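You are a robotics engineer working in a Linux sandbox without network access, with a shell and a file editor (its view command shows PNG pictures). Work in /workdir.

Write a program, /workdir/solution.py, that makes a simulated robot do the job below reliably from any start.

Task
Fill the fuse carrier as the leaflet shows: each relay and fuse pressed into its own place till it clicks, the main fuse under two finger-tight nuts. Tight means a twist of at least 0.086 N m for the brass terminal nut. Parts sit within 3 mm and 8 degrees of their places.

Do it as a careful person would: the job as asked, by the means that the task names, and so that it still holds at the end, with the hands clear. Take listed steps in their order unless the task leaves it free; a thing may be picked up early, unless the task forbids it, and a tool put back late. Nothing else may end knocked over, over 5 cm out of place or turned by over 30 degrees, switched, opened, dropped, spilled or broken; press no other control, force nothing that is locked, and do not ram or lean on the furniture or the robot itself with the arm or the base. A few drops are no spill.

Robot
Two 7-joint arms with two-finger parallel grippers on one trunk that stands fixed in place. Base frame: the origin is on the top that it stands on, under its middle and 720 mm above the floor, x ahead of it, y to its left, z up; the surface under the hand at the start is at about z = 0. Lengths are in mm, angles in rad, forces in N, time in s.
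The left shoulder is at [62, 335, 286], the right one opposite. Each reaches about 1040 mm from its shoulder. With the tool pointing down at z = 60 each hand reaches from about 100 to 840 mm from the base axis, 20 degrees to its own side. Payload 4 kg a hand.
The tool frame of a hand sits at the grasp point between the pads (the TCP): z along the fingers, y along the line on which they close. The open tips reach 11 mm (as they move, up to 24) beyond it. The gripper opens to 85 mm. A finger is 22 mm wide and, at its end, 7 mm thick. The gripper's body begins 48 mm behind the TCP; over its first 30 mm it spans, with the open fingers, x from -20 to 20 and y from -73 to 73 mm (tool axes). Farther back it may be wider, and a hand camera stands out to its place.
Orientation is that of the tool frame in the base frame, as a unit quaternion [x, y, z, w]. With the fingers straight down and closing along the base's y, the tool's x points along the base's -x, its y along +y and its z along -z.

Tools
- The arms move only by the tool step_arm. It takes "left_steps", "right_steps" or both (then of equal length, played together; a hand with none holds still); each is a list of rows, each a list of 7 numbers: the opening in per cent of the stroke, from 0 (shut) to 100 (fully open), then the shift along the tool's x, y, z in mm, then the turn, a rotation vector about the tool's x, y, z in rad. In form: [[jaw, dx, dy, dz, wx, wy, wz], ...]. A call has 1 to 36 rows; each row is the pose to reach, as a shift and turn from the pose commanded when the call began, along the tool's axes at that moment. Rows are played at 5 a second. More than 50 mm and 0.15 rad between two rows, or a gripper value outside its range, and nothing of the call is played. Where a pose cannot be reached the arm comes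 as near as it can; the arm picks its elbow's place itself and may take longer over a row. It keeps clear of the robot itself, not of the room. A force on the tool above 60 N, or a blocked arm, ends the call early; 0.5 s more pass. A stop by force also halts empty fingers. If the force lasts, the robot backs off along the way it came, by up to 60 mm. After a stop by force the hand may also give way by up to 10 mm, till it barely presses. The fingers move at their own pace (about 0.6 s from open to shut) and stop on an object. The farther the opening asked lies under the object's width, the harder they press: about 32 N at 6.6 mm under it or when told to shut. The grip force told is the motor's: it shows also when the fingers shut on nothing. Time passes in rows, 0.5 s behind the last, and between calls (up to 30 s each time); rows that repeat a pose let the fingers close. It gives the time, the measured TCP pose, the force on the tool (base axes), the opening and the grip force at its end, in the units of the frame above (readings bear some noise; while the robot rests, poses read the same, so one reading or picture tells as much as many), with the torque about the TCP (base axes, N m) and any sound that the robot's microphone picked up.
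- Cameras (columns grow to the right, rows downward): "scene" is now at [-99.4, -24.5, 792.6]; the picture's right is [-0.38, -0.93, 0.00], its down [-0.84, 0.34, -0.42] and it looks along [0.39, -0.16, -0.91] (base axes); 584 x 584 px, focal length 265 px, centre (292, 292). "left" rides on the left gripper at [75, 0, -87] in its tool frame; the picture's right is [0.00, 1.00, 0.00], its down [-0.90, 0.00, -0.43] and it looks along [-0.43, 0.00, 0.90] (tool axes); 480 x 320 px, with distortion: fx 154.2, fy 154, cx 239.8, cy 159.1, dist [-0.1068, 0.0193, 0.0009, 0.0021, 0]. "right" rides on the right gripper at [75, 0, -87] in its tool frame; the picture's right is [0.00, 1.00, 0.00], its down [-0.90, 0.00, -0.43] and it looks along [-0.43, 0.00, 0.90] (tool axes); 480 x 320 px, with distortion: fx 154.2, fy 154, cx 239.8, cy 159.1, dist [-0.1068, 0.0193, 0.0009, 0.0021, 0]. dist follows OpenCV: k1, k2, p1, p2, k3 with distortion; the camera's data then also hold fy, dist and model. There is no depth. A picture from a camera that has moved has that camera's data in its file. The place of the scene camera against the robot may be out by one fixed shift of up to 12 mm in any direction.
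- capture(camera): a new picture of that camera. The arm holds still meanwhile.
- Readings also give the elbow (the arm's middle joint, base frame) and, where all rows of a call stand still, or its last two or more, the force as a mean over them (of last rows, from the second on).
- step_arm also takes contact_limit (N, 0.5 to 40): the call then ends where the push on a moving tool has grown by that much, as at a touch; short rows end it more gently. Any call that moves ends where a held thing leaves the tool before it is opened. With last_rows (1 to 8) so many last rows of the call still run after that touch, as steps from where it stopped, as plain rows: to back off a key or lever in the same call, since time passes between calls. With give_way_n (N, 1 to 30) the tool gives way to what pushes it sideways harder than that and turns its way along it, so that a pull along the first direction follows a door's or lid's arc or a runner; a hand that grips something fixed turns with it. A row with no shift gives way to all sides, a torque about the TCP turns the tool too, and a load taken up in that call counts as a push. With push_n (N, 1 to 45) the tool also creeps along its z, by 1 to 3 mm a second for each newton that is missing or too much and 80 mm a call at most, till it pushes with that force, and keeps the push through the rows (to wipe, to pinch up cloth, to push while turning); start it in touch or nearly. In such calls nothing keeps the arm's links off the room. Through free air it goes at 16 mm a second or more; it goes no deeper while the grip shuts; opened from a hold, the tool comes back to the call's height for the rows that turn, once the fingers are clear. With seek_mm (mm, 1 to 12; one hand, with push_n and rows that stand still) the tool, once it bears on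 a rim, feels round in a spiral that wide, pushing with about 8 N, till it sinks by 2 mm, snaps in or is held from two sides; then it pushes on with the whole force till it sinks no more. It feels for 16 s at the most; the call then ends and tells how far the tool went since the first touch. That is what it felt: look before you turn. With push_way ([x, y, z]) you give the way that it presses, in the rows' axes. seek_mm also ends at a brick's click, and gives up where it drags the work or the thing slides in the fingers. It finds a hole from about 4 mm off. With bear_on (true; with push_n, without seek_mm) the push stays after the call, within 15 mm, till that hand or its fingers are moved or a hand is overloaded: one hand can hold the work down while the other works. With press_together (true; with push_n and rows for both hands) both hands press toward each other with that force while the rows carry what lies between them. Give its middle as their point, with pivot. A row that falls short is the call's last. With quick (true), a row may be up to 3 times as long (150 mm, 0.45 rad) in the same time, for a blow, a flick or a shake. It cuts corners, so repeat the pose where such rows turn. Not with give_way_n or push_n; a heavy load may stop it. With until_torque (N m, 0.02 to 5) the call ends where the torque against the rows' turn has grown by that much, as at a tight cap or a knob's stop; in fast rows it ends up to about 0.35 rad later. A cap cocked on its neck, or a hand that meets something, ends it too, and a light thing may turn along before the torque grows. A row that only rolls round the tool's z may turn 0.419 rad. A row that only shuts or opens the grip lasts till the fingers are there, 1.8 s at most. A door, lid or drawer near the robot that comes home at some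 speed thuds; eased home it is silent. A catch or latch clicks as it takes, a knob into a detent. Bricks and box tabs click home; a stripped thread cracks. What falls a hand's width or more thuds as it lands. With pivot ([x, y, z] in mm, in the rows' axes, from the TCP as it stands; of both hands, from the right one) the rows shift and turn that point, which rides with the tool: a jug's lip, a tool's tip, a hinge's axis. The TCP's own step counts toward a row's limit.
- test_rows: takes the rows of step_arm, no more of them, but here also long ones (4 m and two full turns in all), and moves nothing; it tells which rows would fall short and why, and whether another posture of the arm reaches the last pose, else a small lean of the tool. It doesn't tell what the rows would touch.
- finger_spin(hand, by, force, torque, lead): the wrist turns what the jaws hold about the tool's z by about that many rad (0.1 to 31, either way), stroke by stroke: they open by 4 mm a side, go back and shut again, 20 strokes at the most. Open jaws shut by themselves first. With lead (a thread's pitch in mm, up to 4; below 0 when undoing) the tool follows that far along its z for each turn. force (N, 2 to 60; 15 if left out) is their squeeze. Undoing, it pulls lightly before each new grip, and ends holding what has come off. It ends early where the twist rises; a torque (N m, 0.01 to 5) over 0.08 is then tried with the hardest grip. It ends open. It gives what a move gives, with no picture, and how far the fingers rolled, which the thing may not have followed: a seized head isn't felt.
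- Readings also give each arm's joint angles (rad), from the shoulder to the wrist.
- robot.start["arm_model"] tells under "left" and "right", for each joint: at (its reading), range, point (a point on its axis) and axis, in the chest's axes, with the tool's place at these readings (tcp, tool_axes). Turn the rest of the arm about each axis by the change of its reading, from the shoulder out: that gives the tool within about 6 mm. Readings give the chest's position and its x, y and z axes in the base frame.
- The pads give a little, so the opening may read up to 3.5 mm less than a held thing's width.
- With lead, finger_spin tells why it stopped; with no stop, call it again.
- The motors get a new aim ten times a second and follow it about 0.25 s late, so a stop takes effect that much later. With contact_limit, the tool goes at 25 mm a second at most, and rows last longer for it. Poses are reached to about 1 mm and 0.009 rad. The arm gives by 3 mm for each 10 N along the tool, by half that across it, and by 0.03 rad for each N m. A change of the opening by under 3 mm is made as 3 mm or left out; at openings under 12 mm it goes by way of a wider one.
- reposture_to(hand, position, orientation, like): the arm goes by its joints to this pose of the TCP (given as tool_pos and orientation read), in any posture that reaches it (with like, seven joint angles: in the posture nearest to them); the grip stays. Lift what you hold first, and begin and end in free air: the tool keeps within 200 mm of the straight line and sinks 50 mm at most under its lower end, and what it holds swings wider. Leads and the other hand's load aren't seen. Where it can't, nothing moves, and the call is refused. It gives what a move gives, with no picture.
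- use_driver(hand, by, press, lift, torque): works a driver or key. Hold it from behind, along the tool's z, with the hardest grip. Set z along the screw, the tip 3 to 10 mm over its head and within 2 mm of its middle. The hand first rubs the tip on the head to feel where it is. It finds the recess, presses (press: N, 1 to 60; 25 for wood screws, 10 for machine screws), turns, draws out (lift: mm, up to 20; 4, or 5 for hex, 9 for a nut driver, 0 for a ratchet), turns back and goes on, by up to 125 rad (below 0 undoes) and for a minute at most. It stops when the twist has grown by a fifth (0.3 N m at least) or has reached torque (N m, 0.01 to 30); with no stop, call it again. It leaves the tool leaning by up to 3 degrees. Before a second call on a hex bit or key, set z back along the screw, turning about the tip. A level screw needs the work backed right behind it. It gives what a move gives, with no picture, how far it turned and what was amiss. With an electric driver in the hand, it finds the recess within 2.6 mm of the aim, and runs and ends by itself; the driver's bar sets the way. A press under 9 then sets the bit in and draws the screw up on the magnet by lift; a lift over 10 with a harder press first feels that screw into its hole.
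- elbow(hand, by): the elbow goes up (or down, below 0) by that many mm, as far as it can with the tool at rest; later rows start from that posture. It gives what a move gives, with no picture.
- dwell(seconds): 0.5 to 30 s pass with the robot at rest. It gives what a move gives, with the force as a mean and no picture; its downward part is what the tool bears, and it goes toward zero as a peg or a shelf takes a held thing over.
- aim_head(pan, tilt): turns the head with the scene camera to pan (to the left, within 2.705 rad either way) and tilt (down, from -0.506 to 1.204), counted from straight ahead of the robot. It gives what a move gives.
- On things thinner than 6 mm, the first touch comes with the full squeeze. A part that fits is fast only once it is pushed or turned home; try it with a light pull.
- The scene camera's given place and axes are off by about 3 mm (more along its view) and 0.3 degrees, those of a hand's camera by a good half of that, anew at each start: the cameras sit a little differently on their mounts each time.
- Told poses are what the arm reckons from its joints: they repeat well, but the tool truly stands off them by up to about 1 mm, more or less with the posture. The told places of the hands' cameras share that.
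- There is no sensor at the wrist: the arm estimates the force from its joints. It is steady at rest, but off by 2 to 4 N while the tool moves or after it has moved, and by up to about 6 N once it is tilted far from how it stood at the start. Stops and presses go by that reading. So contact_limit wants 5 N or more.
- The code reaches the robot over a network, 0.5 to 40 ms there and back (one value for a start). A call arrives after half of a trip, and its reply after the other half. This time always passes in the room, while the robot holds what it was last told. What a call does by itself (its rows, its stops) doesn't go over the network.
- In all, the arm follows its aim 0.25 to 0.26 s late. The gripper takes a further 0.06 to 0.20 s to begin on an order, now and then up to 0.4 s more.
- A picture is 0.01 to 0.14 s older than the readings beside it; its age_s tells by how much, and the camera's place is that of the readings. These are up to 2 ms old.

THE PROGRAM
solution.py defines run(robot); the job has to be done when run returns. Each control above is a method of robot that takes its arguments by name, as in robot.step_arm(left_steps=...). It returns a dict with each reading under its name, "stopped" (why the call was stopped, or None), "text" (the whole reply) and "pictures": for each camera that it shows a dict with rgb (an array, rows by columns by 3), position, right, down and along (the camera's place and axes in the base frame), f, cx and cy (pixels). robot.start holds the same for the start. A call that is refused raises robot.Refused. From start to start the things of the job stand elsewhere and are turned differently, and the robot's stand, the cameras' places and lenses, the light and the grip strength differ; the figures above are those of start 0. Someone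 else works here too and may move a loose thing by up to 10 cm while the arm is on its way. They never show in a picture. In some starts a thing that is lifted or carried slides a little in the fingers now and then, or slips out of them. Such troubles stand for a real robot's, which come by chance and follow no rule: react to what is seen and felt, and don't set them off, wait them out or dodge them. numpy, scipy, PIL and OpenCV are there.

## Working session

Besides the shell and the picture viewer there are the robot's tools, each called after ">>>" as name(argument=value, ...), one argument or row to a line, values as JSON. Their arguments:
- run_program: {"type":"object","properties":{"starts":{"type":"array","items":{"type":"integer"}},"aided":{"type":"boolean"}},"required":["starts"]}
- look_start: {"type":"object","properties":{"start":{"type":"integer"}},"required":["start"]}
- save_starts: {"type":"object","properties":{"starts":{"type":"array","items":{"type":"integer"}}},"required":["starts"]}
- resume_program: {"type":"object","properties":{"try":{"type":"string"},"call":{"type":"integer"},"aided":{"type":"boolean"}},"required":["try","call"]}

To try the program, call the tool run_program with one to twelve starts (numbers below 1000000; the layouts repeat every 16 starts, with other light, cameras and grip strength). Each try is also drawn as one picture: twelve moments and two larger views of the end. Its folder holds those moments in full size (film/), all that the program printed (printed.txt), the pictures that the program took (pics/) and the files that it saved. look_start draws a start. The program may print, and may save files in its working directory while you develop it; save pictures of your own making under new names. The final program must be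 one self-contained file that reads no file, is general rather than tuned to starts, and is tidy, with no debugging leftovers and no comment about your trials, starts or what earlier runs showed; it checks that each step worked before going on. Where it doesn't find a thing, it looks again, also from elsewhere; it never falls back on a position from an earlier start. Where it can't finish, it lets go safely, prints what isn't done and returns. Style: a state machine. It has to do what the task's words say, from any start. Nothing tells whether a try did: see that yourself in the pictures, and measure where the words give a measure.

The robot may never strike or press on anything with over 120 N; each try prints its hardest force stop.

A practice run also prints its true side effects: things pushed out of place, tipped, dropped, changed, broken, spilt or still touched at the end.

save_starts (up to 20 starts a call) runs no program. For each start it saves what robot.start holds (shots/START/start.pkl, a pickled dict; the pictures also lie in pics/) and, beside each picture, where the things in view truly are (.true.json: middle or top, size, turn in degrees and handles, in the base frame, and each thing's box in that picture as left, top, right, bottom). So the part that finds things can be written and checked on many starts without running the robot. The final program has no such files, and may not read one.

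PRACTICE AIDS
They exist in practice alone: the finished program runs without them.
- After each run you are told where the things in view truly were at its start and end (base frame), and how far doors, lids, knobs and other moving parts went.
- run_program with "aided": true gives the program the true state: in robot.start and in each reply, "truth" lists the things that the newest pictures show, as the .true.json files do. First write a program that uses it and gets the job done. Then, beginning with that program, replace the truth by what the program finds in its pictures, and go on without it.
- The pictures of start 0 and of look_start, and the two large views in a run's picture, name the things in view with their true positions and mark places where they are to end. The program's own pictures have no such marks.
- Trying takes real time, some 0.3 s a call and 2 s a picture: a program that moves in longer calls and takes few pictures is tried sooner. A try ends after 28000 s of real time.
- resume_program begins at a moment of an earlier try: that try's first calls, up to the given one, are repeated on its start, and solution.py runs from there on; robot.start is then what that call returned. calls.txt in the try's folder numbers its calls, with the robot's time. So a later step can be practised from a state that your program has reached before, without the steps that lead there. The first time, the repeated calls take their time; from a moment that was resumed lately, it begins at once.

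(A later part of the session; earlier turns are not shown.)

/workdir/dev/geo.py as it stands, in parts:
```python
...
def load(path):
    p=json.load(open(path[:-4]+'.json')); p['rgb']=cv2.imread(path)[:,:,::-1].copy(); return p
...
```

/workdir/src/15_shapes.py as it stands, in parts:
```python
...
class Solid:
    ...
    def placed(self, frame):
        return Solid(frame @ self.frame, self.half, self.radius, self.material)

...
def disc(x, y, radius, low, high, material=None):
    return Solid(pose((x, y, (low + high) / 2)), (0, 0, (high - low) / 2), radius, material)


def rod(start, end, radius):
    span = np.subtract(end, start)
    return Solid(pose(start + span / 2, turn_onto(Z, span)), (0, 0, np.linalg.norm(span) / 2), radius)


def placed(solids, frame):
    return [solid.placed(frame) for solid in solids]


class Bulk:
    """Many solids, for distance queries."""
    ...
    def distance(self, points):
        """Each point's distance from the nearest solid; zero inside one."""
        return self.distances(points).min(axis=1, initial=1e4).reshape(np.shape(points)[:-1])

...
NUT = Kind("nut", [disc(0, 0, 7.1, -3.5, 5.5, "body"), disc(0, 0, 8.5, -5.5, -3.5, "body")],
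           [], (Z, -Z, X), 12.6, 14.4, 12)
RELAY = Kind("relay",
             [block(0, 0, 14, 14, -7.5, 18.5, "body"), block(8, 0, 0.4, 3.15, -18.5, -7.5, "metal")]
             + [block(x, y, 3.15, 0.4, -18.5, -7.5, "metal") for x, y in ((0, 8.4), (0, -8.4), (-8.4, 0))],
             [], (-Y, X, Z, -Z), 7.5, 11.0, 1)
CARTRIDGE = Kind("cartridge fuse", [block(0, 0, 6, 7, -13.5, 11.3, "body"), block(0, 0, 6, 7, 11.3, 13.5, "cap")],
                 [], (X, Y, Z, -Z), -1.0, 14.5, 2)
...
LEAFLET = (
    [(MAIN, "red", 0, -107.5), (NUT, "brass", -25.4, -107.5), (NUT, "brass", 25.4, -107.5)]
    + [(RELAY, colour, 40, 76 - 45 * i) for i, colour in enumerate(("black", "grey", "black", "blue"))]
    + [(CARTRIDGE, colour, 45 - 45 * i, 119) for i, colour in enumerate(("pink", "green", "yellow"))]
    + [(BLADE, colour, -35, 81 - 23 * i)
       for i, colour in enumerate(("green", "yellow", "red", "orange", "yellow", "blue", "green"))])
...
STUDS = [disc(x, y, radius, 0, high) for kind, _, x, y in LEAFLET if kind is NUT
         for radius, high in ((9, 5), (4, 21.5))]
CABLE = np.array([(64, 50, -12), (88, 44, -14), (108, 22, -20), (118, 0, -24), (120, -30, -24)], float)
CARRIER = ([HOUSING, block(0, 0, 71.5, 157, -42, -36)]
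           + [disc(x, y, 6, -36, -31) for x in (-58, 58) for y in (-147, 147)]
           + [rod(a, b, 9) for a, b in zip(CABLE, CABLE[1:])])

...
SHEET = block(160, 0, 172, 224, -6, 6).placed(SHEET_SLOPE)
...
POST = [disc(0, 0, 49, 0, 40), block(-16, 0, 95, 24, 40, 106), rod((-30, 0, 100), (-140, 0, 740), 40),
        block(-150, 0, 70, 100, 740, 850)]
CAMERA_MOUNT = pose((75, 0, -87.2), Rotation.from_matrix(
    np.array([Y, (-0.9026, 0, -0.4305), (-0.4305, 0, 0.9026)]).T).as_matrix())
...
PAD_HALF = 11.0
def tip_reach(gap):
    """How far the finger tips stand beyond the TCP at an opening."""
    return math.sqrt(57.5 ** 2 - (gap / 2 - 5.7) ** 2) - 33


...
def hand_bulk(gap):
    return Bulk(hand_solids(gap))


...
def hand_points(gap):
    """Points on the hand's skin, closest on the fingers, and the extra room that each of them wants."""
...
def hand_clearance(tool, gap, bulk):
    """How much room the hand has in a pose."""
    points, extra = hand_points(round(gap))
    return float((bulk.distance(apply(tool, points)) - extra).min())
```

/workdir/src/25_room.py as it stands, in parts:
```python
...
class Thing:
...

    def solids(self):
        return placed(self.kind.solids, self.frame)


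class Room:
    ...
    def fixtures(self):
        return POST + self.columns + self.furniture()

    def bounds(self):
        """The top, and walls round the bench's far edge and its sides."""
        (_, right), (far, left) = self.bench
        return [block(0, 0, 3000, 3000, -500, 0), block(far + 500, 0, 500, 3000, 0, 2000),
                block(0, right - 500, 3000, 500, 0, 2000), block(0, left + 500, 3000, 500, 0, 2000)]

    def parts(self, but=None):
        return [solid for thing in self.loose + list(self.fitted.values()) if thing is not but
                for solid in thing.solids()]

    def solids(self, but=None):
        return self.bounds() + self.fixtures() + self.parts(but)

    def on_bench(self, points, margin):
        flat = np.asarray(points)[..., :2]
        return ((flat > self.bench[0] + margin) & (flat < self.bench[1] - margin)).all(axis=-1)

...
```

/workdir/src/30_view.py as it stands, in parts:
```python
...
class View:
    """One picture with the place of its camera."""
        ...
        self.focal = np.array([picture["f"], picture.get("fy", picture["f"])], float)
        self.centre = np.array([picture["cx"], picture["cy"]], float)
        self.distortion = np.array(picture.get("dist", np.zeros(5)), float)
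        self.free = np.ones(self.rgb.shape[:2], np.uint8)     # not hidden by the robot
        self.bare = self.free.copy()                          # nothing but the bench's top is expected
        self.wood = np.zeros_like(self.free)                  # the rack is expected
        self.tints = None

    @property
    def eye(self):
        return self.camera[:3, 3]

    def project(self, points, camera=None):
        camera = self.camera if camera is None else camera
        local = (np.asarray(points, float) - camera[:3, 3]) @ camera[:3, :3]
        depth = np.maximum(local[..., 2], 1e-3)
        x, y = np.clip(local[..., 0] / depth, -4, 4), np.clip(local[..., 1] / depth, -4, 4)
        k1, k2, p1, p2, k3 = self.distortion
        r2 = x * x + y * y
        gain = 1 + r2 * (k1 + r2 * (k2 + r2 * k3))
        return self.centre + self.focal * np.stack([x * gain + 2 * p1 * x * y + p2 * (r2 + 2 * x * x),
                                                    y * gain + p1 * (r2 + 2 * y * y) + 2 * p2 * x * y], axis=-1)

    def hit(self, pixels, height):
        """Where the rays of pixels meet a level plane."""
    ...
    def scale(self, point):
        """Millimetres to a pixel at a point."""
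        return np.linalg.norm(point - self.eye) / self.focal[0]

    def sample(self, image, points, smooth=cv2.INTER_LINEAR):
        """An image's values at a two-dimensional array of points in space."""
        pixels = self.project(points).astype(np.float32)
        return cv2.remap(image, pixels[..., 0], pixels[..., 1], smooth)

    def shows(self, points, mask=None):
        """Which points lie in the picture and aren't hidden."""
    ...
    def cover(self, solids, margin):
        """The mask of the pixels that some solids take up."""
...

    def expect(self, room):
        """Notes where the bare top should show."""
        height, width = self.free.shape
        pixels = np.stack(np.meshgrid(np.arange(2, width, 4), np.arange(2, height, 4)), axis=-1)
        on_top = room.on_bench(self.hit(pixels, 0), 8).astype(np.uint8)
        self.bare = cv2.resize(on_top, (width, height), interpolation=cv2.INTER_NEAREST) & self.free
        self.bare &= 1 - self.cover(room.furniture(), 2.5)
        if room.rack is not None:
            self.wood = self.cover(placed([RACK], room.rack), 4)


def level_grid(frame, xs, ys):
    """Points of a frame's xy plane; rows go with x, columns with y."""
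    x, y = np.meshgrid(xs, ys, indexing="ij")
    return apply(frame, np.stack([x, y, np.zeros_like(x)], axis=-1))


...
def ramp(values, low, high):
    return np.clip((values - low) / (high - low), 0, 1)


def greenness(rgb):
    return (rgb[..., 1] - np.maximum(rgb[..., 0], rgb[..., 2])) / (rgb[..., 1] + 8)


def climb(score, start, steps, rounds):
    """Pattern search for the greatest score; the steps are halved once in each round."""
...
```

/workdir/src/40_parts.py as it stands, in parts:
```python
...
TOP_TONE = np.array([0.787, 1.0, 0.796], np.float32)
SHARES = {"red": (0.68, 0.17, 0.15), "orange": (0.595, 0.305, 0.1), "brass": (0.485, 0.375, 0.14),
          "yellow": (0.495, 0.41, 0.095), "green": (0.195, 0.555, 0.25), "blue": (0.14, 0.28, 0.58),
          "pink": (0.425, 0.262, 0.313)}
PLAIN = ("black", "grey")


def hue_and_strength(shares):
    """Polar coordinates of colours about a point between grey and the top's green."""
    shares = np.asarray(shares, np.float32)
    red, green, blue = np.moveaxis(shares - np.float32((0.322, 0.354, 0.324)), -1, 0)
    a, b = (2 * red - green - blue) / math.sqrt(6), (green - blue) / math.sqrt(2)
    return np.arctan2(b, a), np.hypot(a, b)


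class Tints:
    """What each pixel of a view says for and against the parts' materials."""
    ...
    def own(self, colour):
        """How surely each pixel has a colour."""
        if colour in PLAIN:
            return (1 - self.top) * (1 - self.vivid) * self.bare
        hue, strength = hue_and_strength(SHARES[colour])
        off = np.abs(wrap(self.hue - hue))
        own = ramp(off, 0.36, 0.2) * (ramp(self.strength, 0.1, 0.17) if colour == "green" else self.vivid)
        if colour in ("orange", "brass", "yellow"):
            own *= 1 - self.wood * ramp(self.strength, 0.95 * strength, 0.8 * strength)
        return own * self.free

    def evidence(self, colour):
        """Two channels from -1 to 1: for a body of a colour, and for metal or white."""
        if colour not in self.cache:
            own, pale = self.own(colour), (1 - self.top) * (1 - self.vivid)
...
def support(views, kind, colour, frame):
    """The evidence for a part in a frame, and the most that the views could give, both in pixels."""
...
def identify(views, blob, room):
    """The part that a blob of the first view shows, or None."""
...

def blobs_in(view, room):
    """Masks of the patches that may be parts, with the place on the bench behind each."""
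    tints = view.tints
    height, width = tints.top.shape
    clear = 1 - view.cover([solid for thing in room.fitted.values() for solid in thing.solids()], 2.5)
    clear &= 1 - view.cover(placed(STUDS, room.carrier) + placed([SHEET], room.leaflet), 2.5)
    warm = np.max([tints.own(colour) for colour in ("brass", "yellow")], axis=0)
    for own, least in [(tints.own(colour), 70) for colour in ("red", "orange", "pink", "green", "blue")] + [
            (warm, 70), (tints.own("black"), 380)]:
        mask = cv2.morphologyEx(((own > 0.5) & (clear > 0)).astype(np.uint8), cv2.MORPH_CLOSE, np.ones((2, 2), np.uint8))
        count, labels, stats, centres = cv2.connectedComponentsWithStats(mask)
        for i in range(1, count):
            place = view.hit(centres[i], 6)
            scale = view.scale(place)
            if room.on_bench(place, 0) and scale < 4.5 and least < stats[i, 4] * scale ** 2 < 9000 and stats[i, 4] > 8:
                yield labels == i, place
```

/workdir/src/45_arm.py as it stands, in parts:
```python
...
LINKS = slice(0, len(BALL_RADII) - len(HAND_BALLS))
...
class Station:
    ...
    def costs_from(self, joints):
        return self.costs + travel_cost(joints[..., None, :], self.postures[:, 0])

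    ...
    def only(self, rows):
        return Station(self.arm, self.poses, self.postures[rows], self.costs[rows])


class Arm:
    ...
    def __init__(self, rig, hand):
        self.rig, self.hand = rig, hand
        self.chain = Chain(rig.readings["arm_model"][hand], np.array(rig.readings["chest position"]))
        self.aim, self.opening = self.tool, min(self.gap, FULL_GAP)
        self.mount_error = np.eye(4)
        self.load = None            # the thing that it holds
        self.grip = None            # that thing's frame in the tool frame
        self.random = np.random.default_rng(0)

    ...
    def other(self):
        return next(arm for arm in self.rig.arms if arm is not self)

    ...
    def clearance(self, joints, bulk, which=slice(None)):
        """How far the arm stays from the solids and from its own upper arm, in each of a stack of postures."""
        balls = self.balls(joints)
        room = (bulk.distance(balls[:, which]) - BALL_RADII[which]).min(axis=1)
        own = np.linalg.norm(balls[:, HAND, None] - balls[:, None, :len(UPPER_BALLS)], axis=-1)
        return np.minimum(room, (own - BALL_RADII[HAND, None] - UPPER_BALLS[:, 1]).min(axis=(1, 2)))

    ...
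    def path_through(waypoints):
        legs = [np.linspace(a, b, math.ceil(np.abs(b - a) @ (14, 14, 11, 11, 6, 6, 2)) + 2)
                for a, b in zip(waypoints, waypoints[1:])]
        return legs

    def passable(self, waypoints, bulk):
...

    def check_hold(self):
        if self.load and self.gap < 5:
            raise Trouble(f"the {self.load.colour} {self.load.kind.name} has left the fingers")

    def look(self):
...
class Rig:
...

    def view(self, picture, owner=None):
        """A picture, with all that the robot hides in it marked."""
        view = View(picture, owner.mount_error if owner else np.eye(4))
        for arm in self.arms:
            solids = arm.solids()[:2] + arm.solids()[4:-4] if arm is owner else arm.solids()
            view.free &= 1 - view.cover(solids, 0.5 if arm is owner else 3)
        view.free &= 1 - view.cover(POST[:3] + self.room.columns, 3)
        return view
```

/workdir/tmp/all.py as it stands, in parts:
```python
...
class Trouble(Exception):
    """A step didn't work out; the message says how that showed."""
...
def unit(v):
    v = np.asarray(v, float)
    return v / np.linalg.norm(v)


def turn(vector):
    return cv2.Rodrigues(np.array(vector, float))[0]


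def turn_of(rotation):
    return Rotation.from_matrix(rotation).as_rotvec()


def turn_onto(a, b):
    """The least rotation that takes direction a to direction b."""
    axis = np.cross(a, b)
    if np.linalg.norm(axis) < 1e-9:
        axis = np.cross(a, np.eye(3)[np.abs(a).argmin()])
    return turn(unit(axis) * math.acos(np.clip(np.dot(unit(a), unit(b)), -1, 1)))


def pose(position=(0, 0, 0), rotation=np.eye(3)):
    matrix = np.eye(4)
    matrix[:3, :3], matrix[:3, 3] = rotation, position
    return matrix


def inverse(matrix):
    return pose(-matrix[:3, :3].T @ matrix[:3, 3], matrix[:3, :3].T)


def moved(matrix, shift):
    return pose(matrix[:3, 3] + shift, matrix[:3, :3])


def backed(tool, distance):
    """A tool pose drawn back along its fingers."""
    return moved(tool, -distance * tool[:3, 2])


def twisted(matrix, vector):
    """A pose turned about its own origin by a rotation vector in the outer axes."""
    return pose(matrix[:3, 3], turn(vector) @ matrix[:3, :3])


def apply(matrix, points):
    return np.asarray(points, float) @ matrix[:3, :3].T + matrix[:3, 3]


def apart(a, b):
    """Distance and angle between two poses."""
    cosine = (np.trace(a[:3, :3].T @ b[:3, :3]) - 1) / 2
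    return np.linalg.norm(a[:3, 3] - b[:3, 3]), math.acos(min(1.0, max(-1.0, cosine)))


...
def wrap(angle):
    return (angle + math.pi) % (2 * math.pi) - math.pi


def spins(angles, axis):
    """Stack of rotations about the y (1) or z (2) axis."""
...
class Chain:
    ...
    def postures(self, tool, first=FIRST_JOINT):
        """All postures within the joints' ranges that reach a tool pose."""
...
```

View /workdir/tmp/a.png

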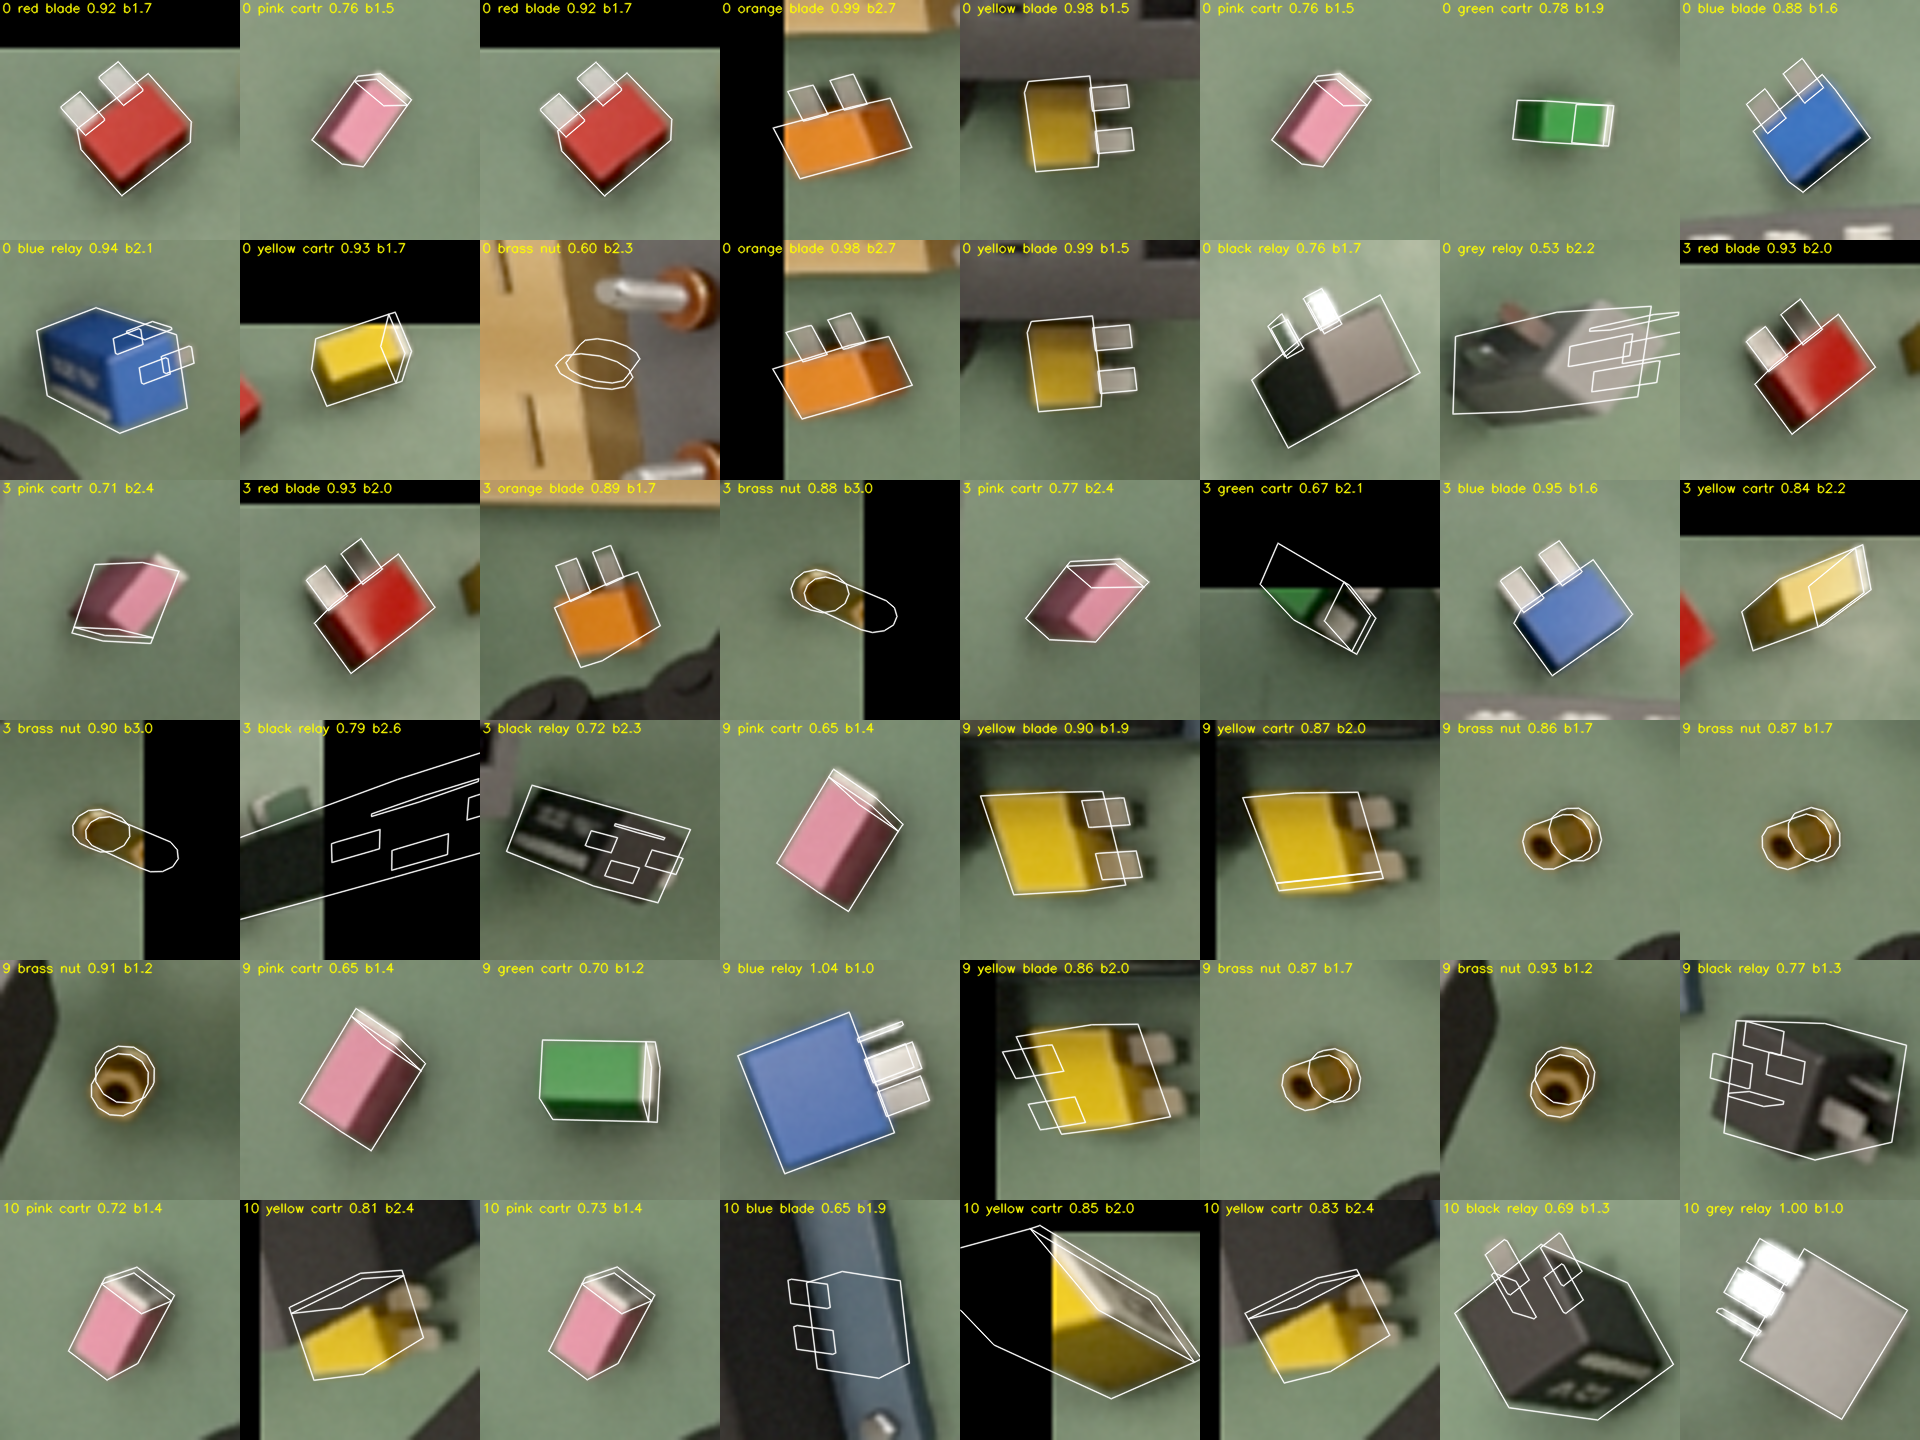

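View /workdir/tmp/b.png

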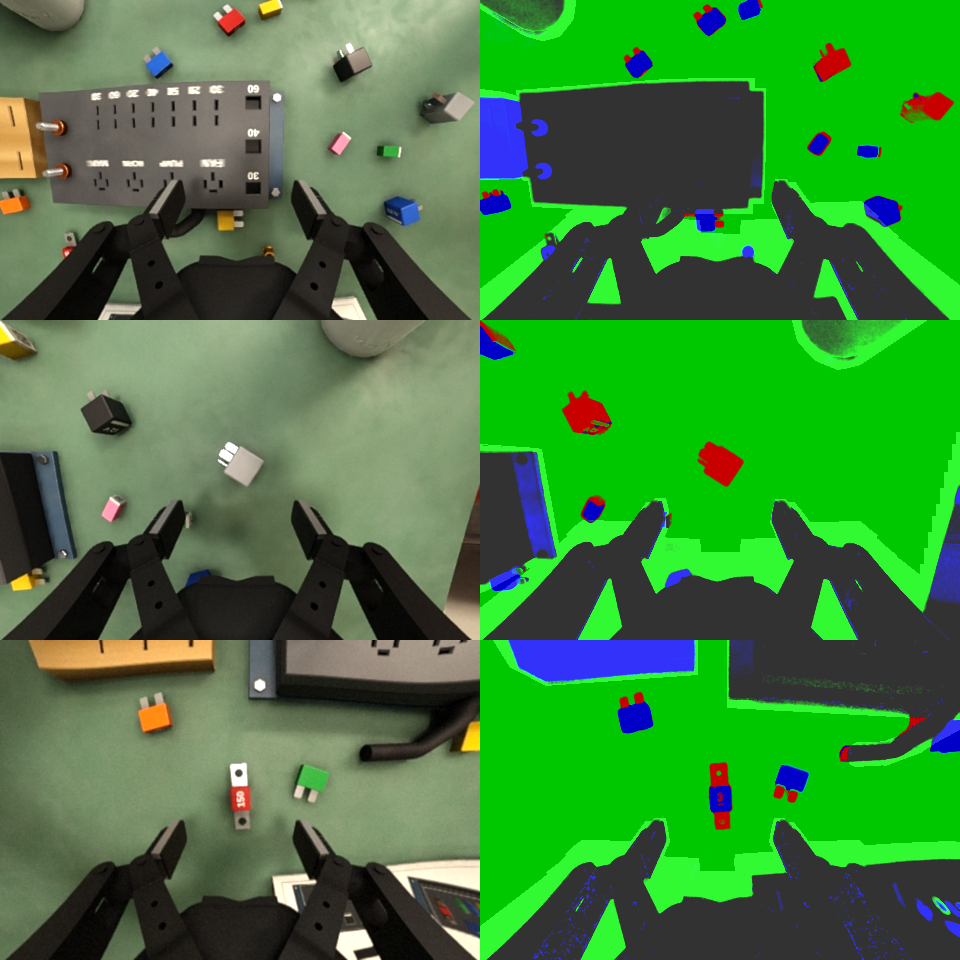

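```bash
cd /workdir/src; python3 - <<'E'
s=open('15_shapes.py').read()
s=s.replace("(120, -30, -24)], float)","(120, -42, -24)], float)").replace("[rod(a, b, 9) for a, b in zip(CABLE, CABLE[1:])])","[rod(a - 3 * unit(b - a), b + 3 * unit(b - a), 9) for a, b in zip(CABLE, CABLE[1:])])")
open('15_shapes.py','w').write(s)

s=open('30_view.py').read()
s=s.replace("cv2.INTER_NEAREST) & self.free\n        self.bare &= 1 - self.cover(room.furniture(), 2.5)","cv2.INTER_NEAREST)\n        self.bare &= self.free & (1 - self.cover(room.furniture() + room.fitted_solids() + behind, 2.5))")
s=s.replace('''    def expect(self, room):
        """Notes where the bare top should show."""''','''    def expect(self, room, behind):
        """Notes where the bare top should show; behind are further solids that hide it, but no part."""''')
s=s.replace('''    def sample(self''','''    def slant(self, point):
        """The angle from straight down at which a point is seen."""
        return np.arccos((self.eye[2] - point[..., 2]) / np.linalg.norm(self.eye - point, axis=-1))

    def sample(self''')
s=s.replace("np.linalg.norm(point - self.eye) / self.focal[0]","np.linalg.norm(point - self.eye, axis=-1) / self.focal[0]")
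open('30_view.py','w').write(s)

s=open('25_room.py').read()
s=s.replace('''    def parts(self, but=None):
        return [solid for thing in self.loose + list(self.fitted.values()) if thing is not but
                for solid in thing.solids()]

    def solids(self, but=None):
        return self.bounds() + self.fixtures() + self.parts(but)
''','''    def fitted_solids(self):
        return [solid for thing in self.fitted.values() for solid in thing.solids()]

    def solids(self, but=None):
        loose = [solid for thing in self.loose if thing is not but for solid in thing.solids()]
        return self.bounds() + self.fixtures() + self.fitted_solids() + loose

    def place(self, step):
        """The frame of a step's part when it is home."""
        kind, _, x, y = LEAFLET[step]
        return self.carrier @ pose((x, y, kind.seat))
''')
s=s.replace('''    def solids(self):
        return placed(self.kind.solids, self.frame)
''','''    @property
    def name(self):
        return f"{self.colour} {self.kind.name}"

    def solids(self):
        return placed(self.kind.solids, self.frame)
''')
open('25_room.py','w').write(s)

s=open('40_parts.py').read()
s=s.replace('''        if colour in ("orange", "brass", "yellow"):
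            own *= 1 - self.wood * ramp(self.strength, 0.95 * strength, 0.8 * strength)
        return own * self.free
''','''        if colour in ("orange", "brass", "yellow"):
            own *= 1 - self.wood * np.maximum(ramp(np.abs(wrap(self.hue - WOOD_HUE)), 0.2, 0.12),
                                              ramp(self.strength, 0.2, 0.14))
        if colour == "blue":
            own *= np.maximum(self.bare, ramp(self.strength, 0.17, 0.22))
        return own * self.free
''')
s=s.replace("hue, strength = hue_and_strength(SHARES[colour])\n        off = np.abs(wrap(self.hue - hue))","off = np.abs(wrap(self.hue - hue_and_strength(SHARES[colour])[0]))")
s=s.replace('PLAIN = ("black", "grey")\n','PLAIN = ("black", "grey")\nWOOD_HUE = 0.54\n')
i=s.index('def blobs_in')
s=s[:i]+'''def blobs_in(view, room):
    """Masks of the patches that may be loose parts, the most vivid colours first, each with its place."""
    tints = view.tints
    clear = 1 - view.cover(room.fitted_solids() + placed(STUDS, room.carrier) + placed([SHEET], room.leaflet), 2.5)
    for colours, least in ((("green",), 70), (("blue",), 70), (("red", "pink"), 70), (("yellow", "brass"), 60),
                           (("orange",), 70), (("black",), 380)):
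        mask = (np.max([tints.own(colour) for colour in colours], axis=0) > 0.5) & (clear > 0)
        mask = cv2.morphologyEx(mask.astype(np.uint8), cv2.MORPH_CLOSE, np.ones((3, 3), np.uint8))
        count, labels, stats, centres = cv2.connectedComponentsWithStats(mask)
        for i in np.nonzero(stats[1:, 4] > 8)[0] + 1:
            place = view.hit(centres[i], 6)
            if room.on_bench(place, 0) and least < stats[i, 4] * view.scale(place) ** 2 < 9000:
                yield labels == i, place


def sees_well(view, places, mask=None):
    """Which places on the bench a view shows from above, near enough and with their surroundings."""
    around = np.asarray(places)[..., None, :] + [(14, 0, 0), (-14, 0, 0), (0, 14, 0), (0, -14, 0)]
    return (view.slant(places) < 0.9) & (view.scale(places) < 2.9) & view.shows(around, mask).all(axis=-1)


def take_stock(view, room):
    """Brings the list of loose parts up to date with a view."""
    taken = np.zeros_like(view.free)
    for thing in list(room.loose):
        total, most = support([view], *thing.sort, thing.frame)
        if sees_well(view, thing.middle, view.bare) and (total < 0.2 * most or view.scale(thing.middle) < 0.7 * thing.blur):
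            room.loose.remove(thing)
        else:
            taken |= view.cover(thing.solids(), 4)
    for blob, place in blobs_in(view, room):
        for _ in range(2):
            rest = blob & (taken == 0)
            if rest.sum() < 0.35 * blob.sum() or not sees_well(view, place):
                break
            thing = identify([view], rest, room)
            if thing is None:
                break
            room.loose.append(thing)
            taken |= view.cover(thing.solids(), 4)


def examine(views, thing, room):
    """What two near views show at the place of a loose part, or None."""
    others = views[0].cover([solid for other in room.loose if other is not thing for solid in other.solids()], 0)
    near = views[0].cover([disc(*thing.middle[:2], 22, thing.middle[2] - 8, thing.middle[2] + 14)], 0) > others
    blobs = [blob & (others == 0) for blob, _ in blobs_in(views[0], room) if (blob & near).sum() > 0.25 * blob.sum()]
    for blob in sorted(blobs, key=lambda blob: -(views[0].tints.own(thing.colour) * blob * near).sum())[:2]:
        found = identify(views, blob, room)
        if found:
            return found
    return None


def whiteness_of(views, frame, patch_points):
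    """How white a flat patch on a part's top shows, in the view that faces it best."""
    view = max(views, key=lambda view: unit(view.eye - frame[:3, 3]) @ frame[:3, 2])
    return float(view.sample(view.tints.whiteness, apply(frame, patch_points)).mean())


def right_way_round(views, thing):
    """A held part's frame, turned among those that look alike so that stripe or cap are where they show."""
    if thing.kind is RELAY:
        stripe = level_grid(pose(Z * RELAY.high[2]), np.linspace(-11.4, -9.4, 3), np.linspace(-7, 7, 8))
        frames = [thing.frame @ pose(rotation=turn(Z * k * math.pi / 2)) for k in range(4)]
        whites = np.array([whiteness_of(views, frame, stripe) for frame in frames])
        return frames[np.abs(whites - np.median(whites)).argmax()]
    if thing.kind is CARTRIDGE:
        frames = [thing.frame, thing.frame @ pose(rotation=turn(X * math.pi))]
        return max(frames, key=lambda frame: support(views, *thing.sort, frame)[0])
    return thing.frame


def held_frame(views, thing, tool):
    """Where a held part sits: it may have slid along the pads and turned between them."""
    kind, colour = thing.sort
    pivot = apply(tool, Z * (tip_reach(20) - 5))
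    size = max(support(views, kind, colour, thing.frame)[1], 1)

    def frame_at(v):
        about = moved(twisted(moved(thing.frame, -pivot), tool[:3, 1] * v[2]), 0)
        offset = turn(tool[:3, 1] * v[2]) @ (thing.middle - pivot) + tool[:3, :3] @ (v[0], v[3], v[1])
        return pose(pivot + offset, about[:3, :3])

    def score(v):
        stray = 0.004 * math.hypot(v[0], v[1]) + 0.15 * abs(v[2]) + 0.01 * v[3] ** 2
        return support(views, kind, colour, frame_at(v))[0] / size - stray

    starts = itertools.product((0, -4, 4, -8, 8), (0, -4, 4, 8), (0, -0.2, 0.2, -0.45, 0.45), (0,))
    best, value = climb(score, max(starts, key=score), (1.6, 1.6, 0.08, 0.8), 4)
    return frame_at(best * (1, 1, 1, 0)), value


'''
s=s.replace('''        about = moved(twisted(moved(thing.frame, -pivot), tool[:3, 1] * v[2]), 0)
        offset = turn(tool[:3, 1] * v[2]) @ (thing.middle - pivot) + tool[:3, :3] @ (v[0], v[3], v[1])
        return pose(pivot + offset, about[:3, :3])
''','''        swing = turn(tool[:3, 1] * v[2])
        offset = swing @ (thing.middle - pivot) + tool[:3, :3] @ (v[0], v[3], v[1])
        return pose(pivot + offset, swing @ thing.frame[:3, :3])
''')
open('40_parts.py','w').write(s)

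s=open('45_arm.py').read()
i=s.index('    def view(self, picture')
s=s[:i]+'''    def view(self, picture, owner=None):
        """A picture, with what the robot hides in it marked and, once the room is known, its colours sorted."""
        view = View(picture, owner.mount_error if owner else np.eye(4))
        behind = []
        view.free &= 1 - view.cover(POST[:3] + self.room.columns, 3)
        for arm in self.arms:
            solids = arm.solids()
            links, hand = (solids[:2], solids[4:-4]) if arm is owner else (solids[:4], solids[4:])
            if arm.load:
                side = apply(inverse(arm.tool), view.eye)[1]
                far = [finger for finger, sign in zip(hand[:6], (-1, 1) * 3) if sign * side < arm.gap / 2]
                hand, behind = [solid for solid in hand if solid not in far], behind + far
            view.free &= 1 - (view.cover(links, 3) | view.cover(hand, 0.5 if arm is owner or arm.load else 3))
        if owner:
            view.expect(self.room, behind)
            top = (greenness(view.rgb) > 0.06) & (view.bare > 0)
            if top.sum() > 8000 or owner.top_colour is None:
                owner.top_colour = np.median(view.rgb[top], axis=0) if top.any() else 90 * TOP_TONE
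            view.tints = Tints(view, owner.top_colour)
        return view


'''
s=s.replace('''        self.random = np.random''','''        self.retreat = None         # where it draws back to while it is among things
        self.top_colour = None      # the bench's colour as its camera shows it
        self.random = np.random''')
s=s.replace('''f"the {self.load.colour} {self.load.kind.name} has left the fingers"''','''f"the {self.load.name} has left the fingers"''')
s=s.replace('''        legs = [np.linspace(a, b, math.ceil(np.abs(b - a) @ (14, 14, 11, 11, 6, 6, 2)) + 2)
                for a, b in zip(waypoints, waypoints[1:])]
        return legs
''','''        return [np.linspace(a, b, math.ceil(np.abs(b - a) @ (14, 14, 11, 11, 6, 6, 2)) + 2)
                for a, b in zip(waypoints, waypoints[1:])]
''')
s=s.replace('''    def check_hold(self):
        if self.load and self.gap < 5:
            raise Trouble(f"the {self.load.name} has left the fingers")
''','''    def withdraw(self):
        """Goes back out of the narrow place that the hand is in."""
        if self.retreat is not None:
            target, self.retreat = self.retreat, None
            self.move(target, pace=30, hold=2)

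    def check_hold(self):
        if self.load and self.gap < 5:
            raise Trouble(f"the {self.load.name} has left the fingers")
        if self.load:
            self.load.frame = self.tool @ self.grip

    def take(self, thing, frame):
        """Notes that the shut fingers hold a part, which they have centred and squared between them."""
        grip = inverse(self.tool) @ frame
        if thing.kind is not NUT:
            across = grip[:3, np.abs(grip[1, :3]).argmax()]
            grip = twisted(grip, turn_of(turn_onto(across, np.sign(across[1]) * Y)))
        grip[1, 3] -= apply(grip, (thing.kind.low + thing.kind.high) / 2)[1]
        self.load, self.grip = thing, grip
        self.check_hold()
''')
open('45_arm.py','w').write(s)
E
cat > 50_plan.py <<'E'
# ---------------------------------------------------------------- choosing grasps and places

STAND_OFF = 70.0
HOVER = 85.0
HAND_OVER_COST = 3.0
PARK_COST = 9.0


class Grasp:
    """A pose of the tool in a part's frame. A rough one only serves to get the part out into the open."""

    def __init__(self, tool, width, cost=0.0, rough=False):
        self.tool, self.width, self.cost, self.rough = tool, width, cost, rough


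@functools.lru_cache(maxsize=None)
def grasps_of(kind):
    """The grasps with the pads flat on two sides of a part's body, the firmest first."""
    middle, half = (kind.low + kind.high) / 2, (kind.high - kind.low) / 2
    grasps = []
    for along, across in itertools.permutations(range(3), 2):
        if np.ptp(kind.corners[:, across]) > 2 * half[across] + 1:
            continue
        aside, width = 3 - along - across, 2 * half[across]
        face = np.stack(np.meshgrid(*[np.arange(0.5 - h, h) if i != across else [0] for i, h in enumerate(half)]), -1)
        face = middle + face.reshape(-1, 3)
        deepest = min(2 * half[along] - (3.5 if kind is NUT else 1.7), 21)
        depths = [deepest] + [depth for depth in (14, 10.5, 8, 6, 4.3) if depth < deepest - 1.2]
        for sign, flip, depth, lean, slide in itertools.product(
                (1, -1), (1, -1), depths, (0, 0.1, -0.1, 0.26, -0.26, 0.46, -0.46, 0.68, -0.68),
                (0, 4, -4, 8, -8, 12, -12, 15, -15)):
            approach, closing = sign * np.eye(3)[along], flip * np.eye(3)[across]
            rotation = np.array([np.cross(closing, approach), closing, approach]).T @ spins(lean, 1)
            tip = middle + approach * (depth - half[along] - PAD_HALF * abs(math.sin(lean))) + slide * np.eye(3)[aside]
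            local = (face - tip) @ rotation
            area = np.count_nonzero((np.abs(local[:, 0]) < PAD_HALF) & (local[:, 2] < 0))
            if area >= 50:
                cost = 1.2 * math.log(460 / area) + 2.5 * abs(lean) + 0.03 * abs(slide)
                grasps.append(Grasp(pose(tip - tip_reach(width) * rotation[:, 2], rotation), width, cost))
    return sorted(grasps, key=lambda grasp: grasp.cost)


def rough_grasps(thing):
    """Grasps from above at any turn, across whatever corners of the part lie between the pads."""
    corners = [solid.corners() for solid in thing.solids()]
    shares = np.linspace(0, 1, 8)[:, None, None, None]
    points = np.vstack([(c[:, None] + shares * (c - c[:, None])).reshape(-1, 3) for c in corners])
    grasps = []
    for yaw, lean, slide, lift in itertools.product(np.arange(24) * math.pi / 12, (0, 0.3, -0.3), (0, 6, -6, 12, -12),
                                                    (1.7, 4.5, 7.7)):
        frame = pose((*thing.middle[:2], points[:, 2].min() + lift), turn(Z * yaw) @ DOWN) @ pose(X * slide)
        frame = moved(frame @ pose(rotation=spins(lean, 1)), Z * PAD_HALF * abs(math.sin(lean)))
        local = apply(inverse(frame), points)
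        local = local[(np.abs(local[:, 0]) < PAD_HALF) & (local[:, 2] < -1.5)]
        if len(local) < 20:
            continue
        low, high = local[:, 1].min(), local[:, 1].max()
        skew = abs(local[local[:, 1] < low + 1, 0].mean() - local[local[:, 1] > high - 1, 0].mean()) / (high - low + 1)
        if 7 < high - low < 72 and skew < 0.5:
            tool = frame @ pose((0, (low + high) / 2, -tip_reach(high - low)))
            cost = 3 + 3 * skew + 2.5 * abs(lean) + 0.06 * abs(slide) + 0.2 * lift
            grasps.append(Grasp(inverse(thing.frame) @ tool, high - low, cost, rough=True))
    return sorted(grasps, key=lambda grasp: grasp.cost)


def hands_fit(a, b):
    """The room that two hands leave each other on one part, while either is open."""
    return min(hand_clearance(inverse(one.tool) @ two.tool, two.width + 10, hand_bulk(round(one.width)))
               for one, two in ((a, b), (b, a)))


class Move:
    """A planned use of one arm: its grasp, the part's frame, the station, how wide it opens there, and the cost."""

    def __init__(self, grasp, frame, station, opening, cost):
        self.grasp, self.frame, self.station, self.opening, self.cost = grasp, frame, station, opening, cost

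    @property
    def arm(self):
        return self.station.arm


class Planner:
    """Plans how one step's part gets from where it is to its place."""

    def __init__(self, rig, step):
        self.rig, self.room, self.step, self.kind = rig, rig.room, step, LEAFLET[step][0]
        self.fixed = Bulk(self.room.bounds() + self.room.fixtures())
        self.seatings = {}
        self.failed = []            # arms and tool poses that didn't work out

    def dislike(self, arm, tool):
        return sum(2.0 for other, bad in self.failed
                   if other is arm and apart(bad, tool)[0] < 12 and apart(bad, tool)[1] < 0.2)

    def entry(self, arm, grasp, frame, height, bulk, plays):
        """The move that brings a grasp straight down to a frame, with the widest of some plays that fits; or None."""
        tool = frame @ grasp.tool
        for play in plays:
            room = hand_clearance(tool, grasp.width + play, bulk)
            if room > 1.0:
                break
        else:
            return None
        station = arm.station([moved(tool, Z * height), tool], self.fixed)
        if not station or any(hand_clearance(moved(tool, Z * up), grasp.width + play, bulk) < 1 for up in (12, 30, 55)):
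            return None
        cost = 0.1 * (plays[0] - play) + 0.3 * max(1.7 - room, 0) + self.dislike(arm, tool)
        return Move(grasp, frame, station, grasp.width + play, cost)

    def seating(self, arm, grasp):
        """The best move that puts the part home with a grasp, or None."""
        lean = math.acos(np.clip(-grasp.tool[2, 2], -1, 1))
        off_axis = np.linalg.norm(inverse(grasp.tool)[:2, 3])
        if grasp.rough or lean > (0.14 if self.kind is NUT else 0.5) or (self.kind is NUT and off_axis > 2.5):
            return None
        if (arm, grasp) not in self.seatings:
            place = self.room.place(self.step)
            bulk = Bulk(self.room.bounds() + self.room.fixtures() + self.room.fitted_solids()).near(place[:3, 3], 230)
            moves = []
            for k in range(self.kind.symmetry):
                frame = place @ pose(rotation=turn(Z * k * 2 * math.pi / self.kind.symmetry))
                move = self.entry(arm, grasp, frame, HOVER, bulk, (9, 6, 3.5))
                if move:
                    move.cost += 4 * lean + (0.8 * k if self.kind is not NUT else 0)
                    moves.append(move)
            self.seatings[arm, grasp] = moves
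        return min(self.seatings[arm, grasp], key=lambda move: move.cost + 0.3 * move.station.cost(), default=None)

    def takers(self, arm):
        """The arm's ways to put the part home, among the grasps that it could take it over with."""
        if arm not in self.seatings:
            grasps = [grasp for grasp in grasps_of(self.kind) if grasp.tool[2, 2] < -0.95]
            moves = (self.seating(arm, grasp) for grasp in grasps[:400])
            moves = list(itertools.islice((move for move in moves if move), 60))
            self.seatings[arm] = sorted(moves, key=self.worth)
        return self.seatings[arm]

    @staticmethod
    def worth(move):
        return move.grasp.cost + move.cost + move.station.costs.min()

    def take_overs(self, giver, grasp):
        """The other arm's seating moves whose grasps fit beside the giver's, the best first."""
        for move in self.takers(giver.other) if not grasp.rough else ():
            if hands_fit(grasp, move.grasp) > 2.2:
                yield move

    def onward(self, arm, grasp):
        """The cost of the rest of the step once an arm holds the part."""
        seating = self.seating(arm, grasp)
        if seating:
            return seating.cost + seating.station.costs.min()
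        taker = next(self.take_overs(arm, grasp), None)
        return HAND_OVER_COST + self.worth(taker) if taker else PARK_COST + HAND_OVER_COST + 3

    def pick(self, thing, frame=None):
        """The best move that takes up a loose part, its cost being that of the whole step; or None."""
        frame = thing.frame if frame is None else frame
        bulk = Bulk(self.room.solids(but=thing)).near(frame[:3, 3], 260)
        square = [grasp for grasp in grasps_of(self.kind) if frame[2, :3] @ grasp.tool[:3, 2] < -0.7]
        best = None
        for grasps in (square, rough_grasps):
            if best and callable(grasps):
                break
            for arm in self.rig.arms:
                found = []
                for grasp in grasps(thing) if callable(grasps) else grasps:
                    if len(found) > 40 or found and grasp.cost + found[0].cost - found[0].grasp.cost > min(
                            move.cost for move in found) + (1 if min(move.cost for move in found) < PARK_COST else 3):
                        break
                    if not len(arm.chain.postures(frame @ grasp.tool)):
                        continue
                    move = self.entry(arm, grasp, frame, STAND_OFF, bulk, (14, 9, 5))
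                    if move:
                        move.cost += grasp.cost + 0.5 * move.station.cost() + self.onward(arm, grasp)
                        found.append(move)
                best = min(found + [best] * bool(best), key=lambda move: move.cost, default=None)
        return best

    def backdrop(self, tool, point):
        """How much bare top lies behind a point as a hand's camera sees it, from 0 to 1."""
        eye = apply(tool, CAMERA_MOUNT[:3, 3])
        if eye[2] < point[2] + 30:
            return 0.0
        behind = eye + (point - eye) * eye[2] / (eye[2] - point[2])
        room = Bulk(self.room.fixtures()).distance(behind[None])[0]
        return float(ramp(room, 20, 90) * self.room.on_bench(behind, 90))

    def meeting(self, giver, held, seating):
        """Stations for a hand-over, one for the giver and one for the taker; or None."""
        taker, random = giver.other, giver.random
        side = np.sign(giver.chain.shoulder[1])
        turns = Rotation.random(4000, random_state=random).as_matrix()
        give, take = turns @ held.tool[:3, 2], turns @ seating.grasp.tool[:3, 2]
        turns = turns[(give[:, 2] < 0.15) & (take[:, 2] < 0.15) & (side * (take - give)[:, 1] > 0.5)]
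        furniture, options = Bulk(self.room.fixtures()), []
        for rotation in turns[:220]:
            frame = pose(random.uniform((170, -280, 85), (450, 280, 230)), rotation)
            a, b = frame @ held.tool, frame @ seating.grasp.tool
            giving = giver.station([a, backed(a, STAND_OFF)])
            taking = giving and taker.station([backed(b, STAND_OFF), b])
            if taking:
                taking.costs = taking.costs + seating.station.costs_from(taking.postures[:, 1]).min(axis=1)
                below = furniture.distance(frame[None, :3, 3] * (1, 1, 0))[0]
                sight = sum(self.backdrop(backed(tool, STAND_OFF), frame[:3, 3]) for tool in (a, b))
                cost = frame[2, 3] / 90 + 1.5 * ramp(below, 70, 10) - (1.5 if giver.load.colour in PLAIN else 0.6) * sight
                options.append((cost + giving.cost() + taking.cost(), giving, taking))
        bulk = Bulk(self.room.solids())
        for _, *stations in sorted(options, key=lambda option: option[0])[:60]:
            giving, taking = (station.only(np.min([station.arm.clearance(joints, bulk) for joints in
                                                   station.postures.transpose(1, 0, 2)], axis=0) > 16)
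                              for station in stations)
            if giving and taking:
                giving = giving.only([giving.costs_from(giver.joints).argmin()])
                there = Bulk(giver.solids(giving.postures[0, 0]))
                taking = taking.only(taker.clearance(taking.postures[:, 1], there, LINKS) > 25)
                if taking and taker.clearance(taking.postures[:, 0], there).max() > 0:
                    return giving, taking
        return None

    def parking(self, arm, grasp):
        """The move that lays the held part on a free spot from which the step can go on, or None."""
        thing = arm.load
        if grasp.rough:
            upright = thing.frame[:3, :3]
        else:
            up = max(np.vstack([np.eye(3), -np.eye(3)]), key=lambda axis: -axis @ grasp.tool[:3, 2])
            upright = turn_onto(up, Z)
        bulk = Bulk(self.room.solids())
        spots = level_grid(pose(), np.arange(140, 500, 30.0), np.arange(-330, 331, 30.0)).reshape(-1, 3)
        room = Bulk(self.room.solids()[1:]).distance(spots + 12 * Z)
        rank = np.abs(spots[:, 1]) / 100 + np.abs(spots[:, 0] - 280) / 150 + np.maximum(75 - room, 0) / 10
        options = []
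        for spot, yaw in itertools.product(spots[np.argsort(rank)[:8]], np.arange(8) * math.pi / 4):
            frame = pose(spot, turn(Z * yaw) @ upright)
            tips = apply(frame @ grasp.tool, hand_points(round(grasp.width))[0])
            frame = moved(frame, Z * max(0.3 - apply(frame, thing.kind.corners)[:, 2].min(), 1.5 - tips[:, 2].min()))
            move = self.entry(arm, grasp, frame, STAND_OFF, bulk.near(spot, 260), (12,))
            if move:
                options.append((move.cost + 0.5 * move.station.cost() + 0.1 * len(options) ** 0.5, move))
        moves = [move for _, move in sorted(options, key=lambda option: option[0])]
        for move in moves[:6] if not grasp.rough else ():
            again = self.pick(thing, move.frame)
            if again and again.cost < PARK_COST + HAND_OVER_COST + 3:
                return move
        return moves[0] if moves else None

    def lookout(self, target, distance, arms, unlike=None):
        """The best station from which a hand's camera looks down on a target; or None.

        With unlike, an earlier place of the camera, it looks from another direction than that.
        """
        bulk, options = Bulk(self.room.solids()), []
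        blockers = Bulk(self.room.fixtures())
        for arm, yaw, (slant, heading) in itertools.product(
                arms, np.arange(8) * math.pi / 4 + self.rig.arms[0].random.uniform(0, 0.8),
                ((0.3, 0), (0.0, 0), (0.4, 1.4), (0.4, -1.4), (0.55, 0))):
            ray = turn(Z * (yaw + heading)) @ (math.sin(slant), 0, -math.cos(slant))
            eye = target - distance * ray
            if unlike is not None and unit(unlike - target) @ -ray > math.cos(0.33):
                continue
            rotation = turn(Z * yaw) @ DOWN
            rotation = turn(0.6 * turn_of(turn_onto(rotation @ (-0.3, 0, 0.954), ray))) @ rotation
            tool = pose(eye - rotation @ CAMERA_MOUNT[:3, 3], rotation)
            station = arm.station([tool])
            if station:
                line = np.linspace(target - 14 * ray, eye, 30)
                hidden = 6 * ramp(blockers.distance(line).min(), 14, 2)
                options.append((station.cost() + hidden + slant + self.dislike(arm, tool), station))
        for _, station in sorted(options, key=lambda option: option[0]):
            station = station.only(station.arm.clearance(station.postures[:, 0], bulk) > 10)
            if station:
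                return station
        return None


E
```

```text
(no output)
```

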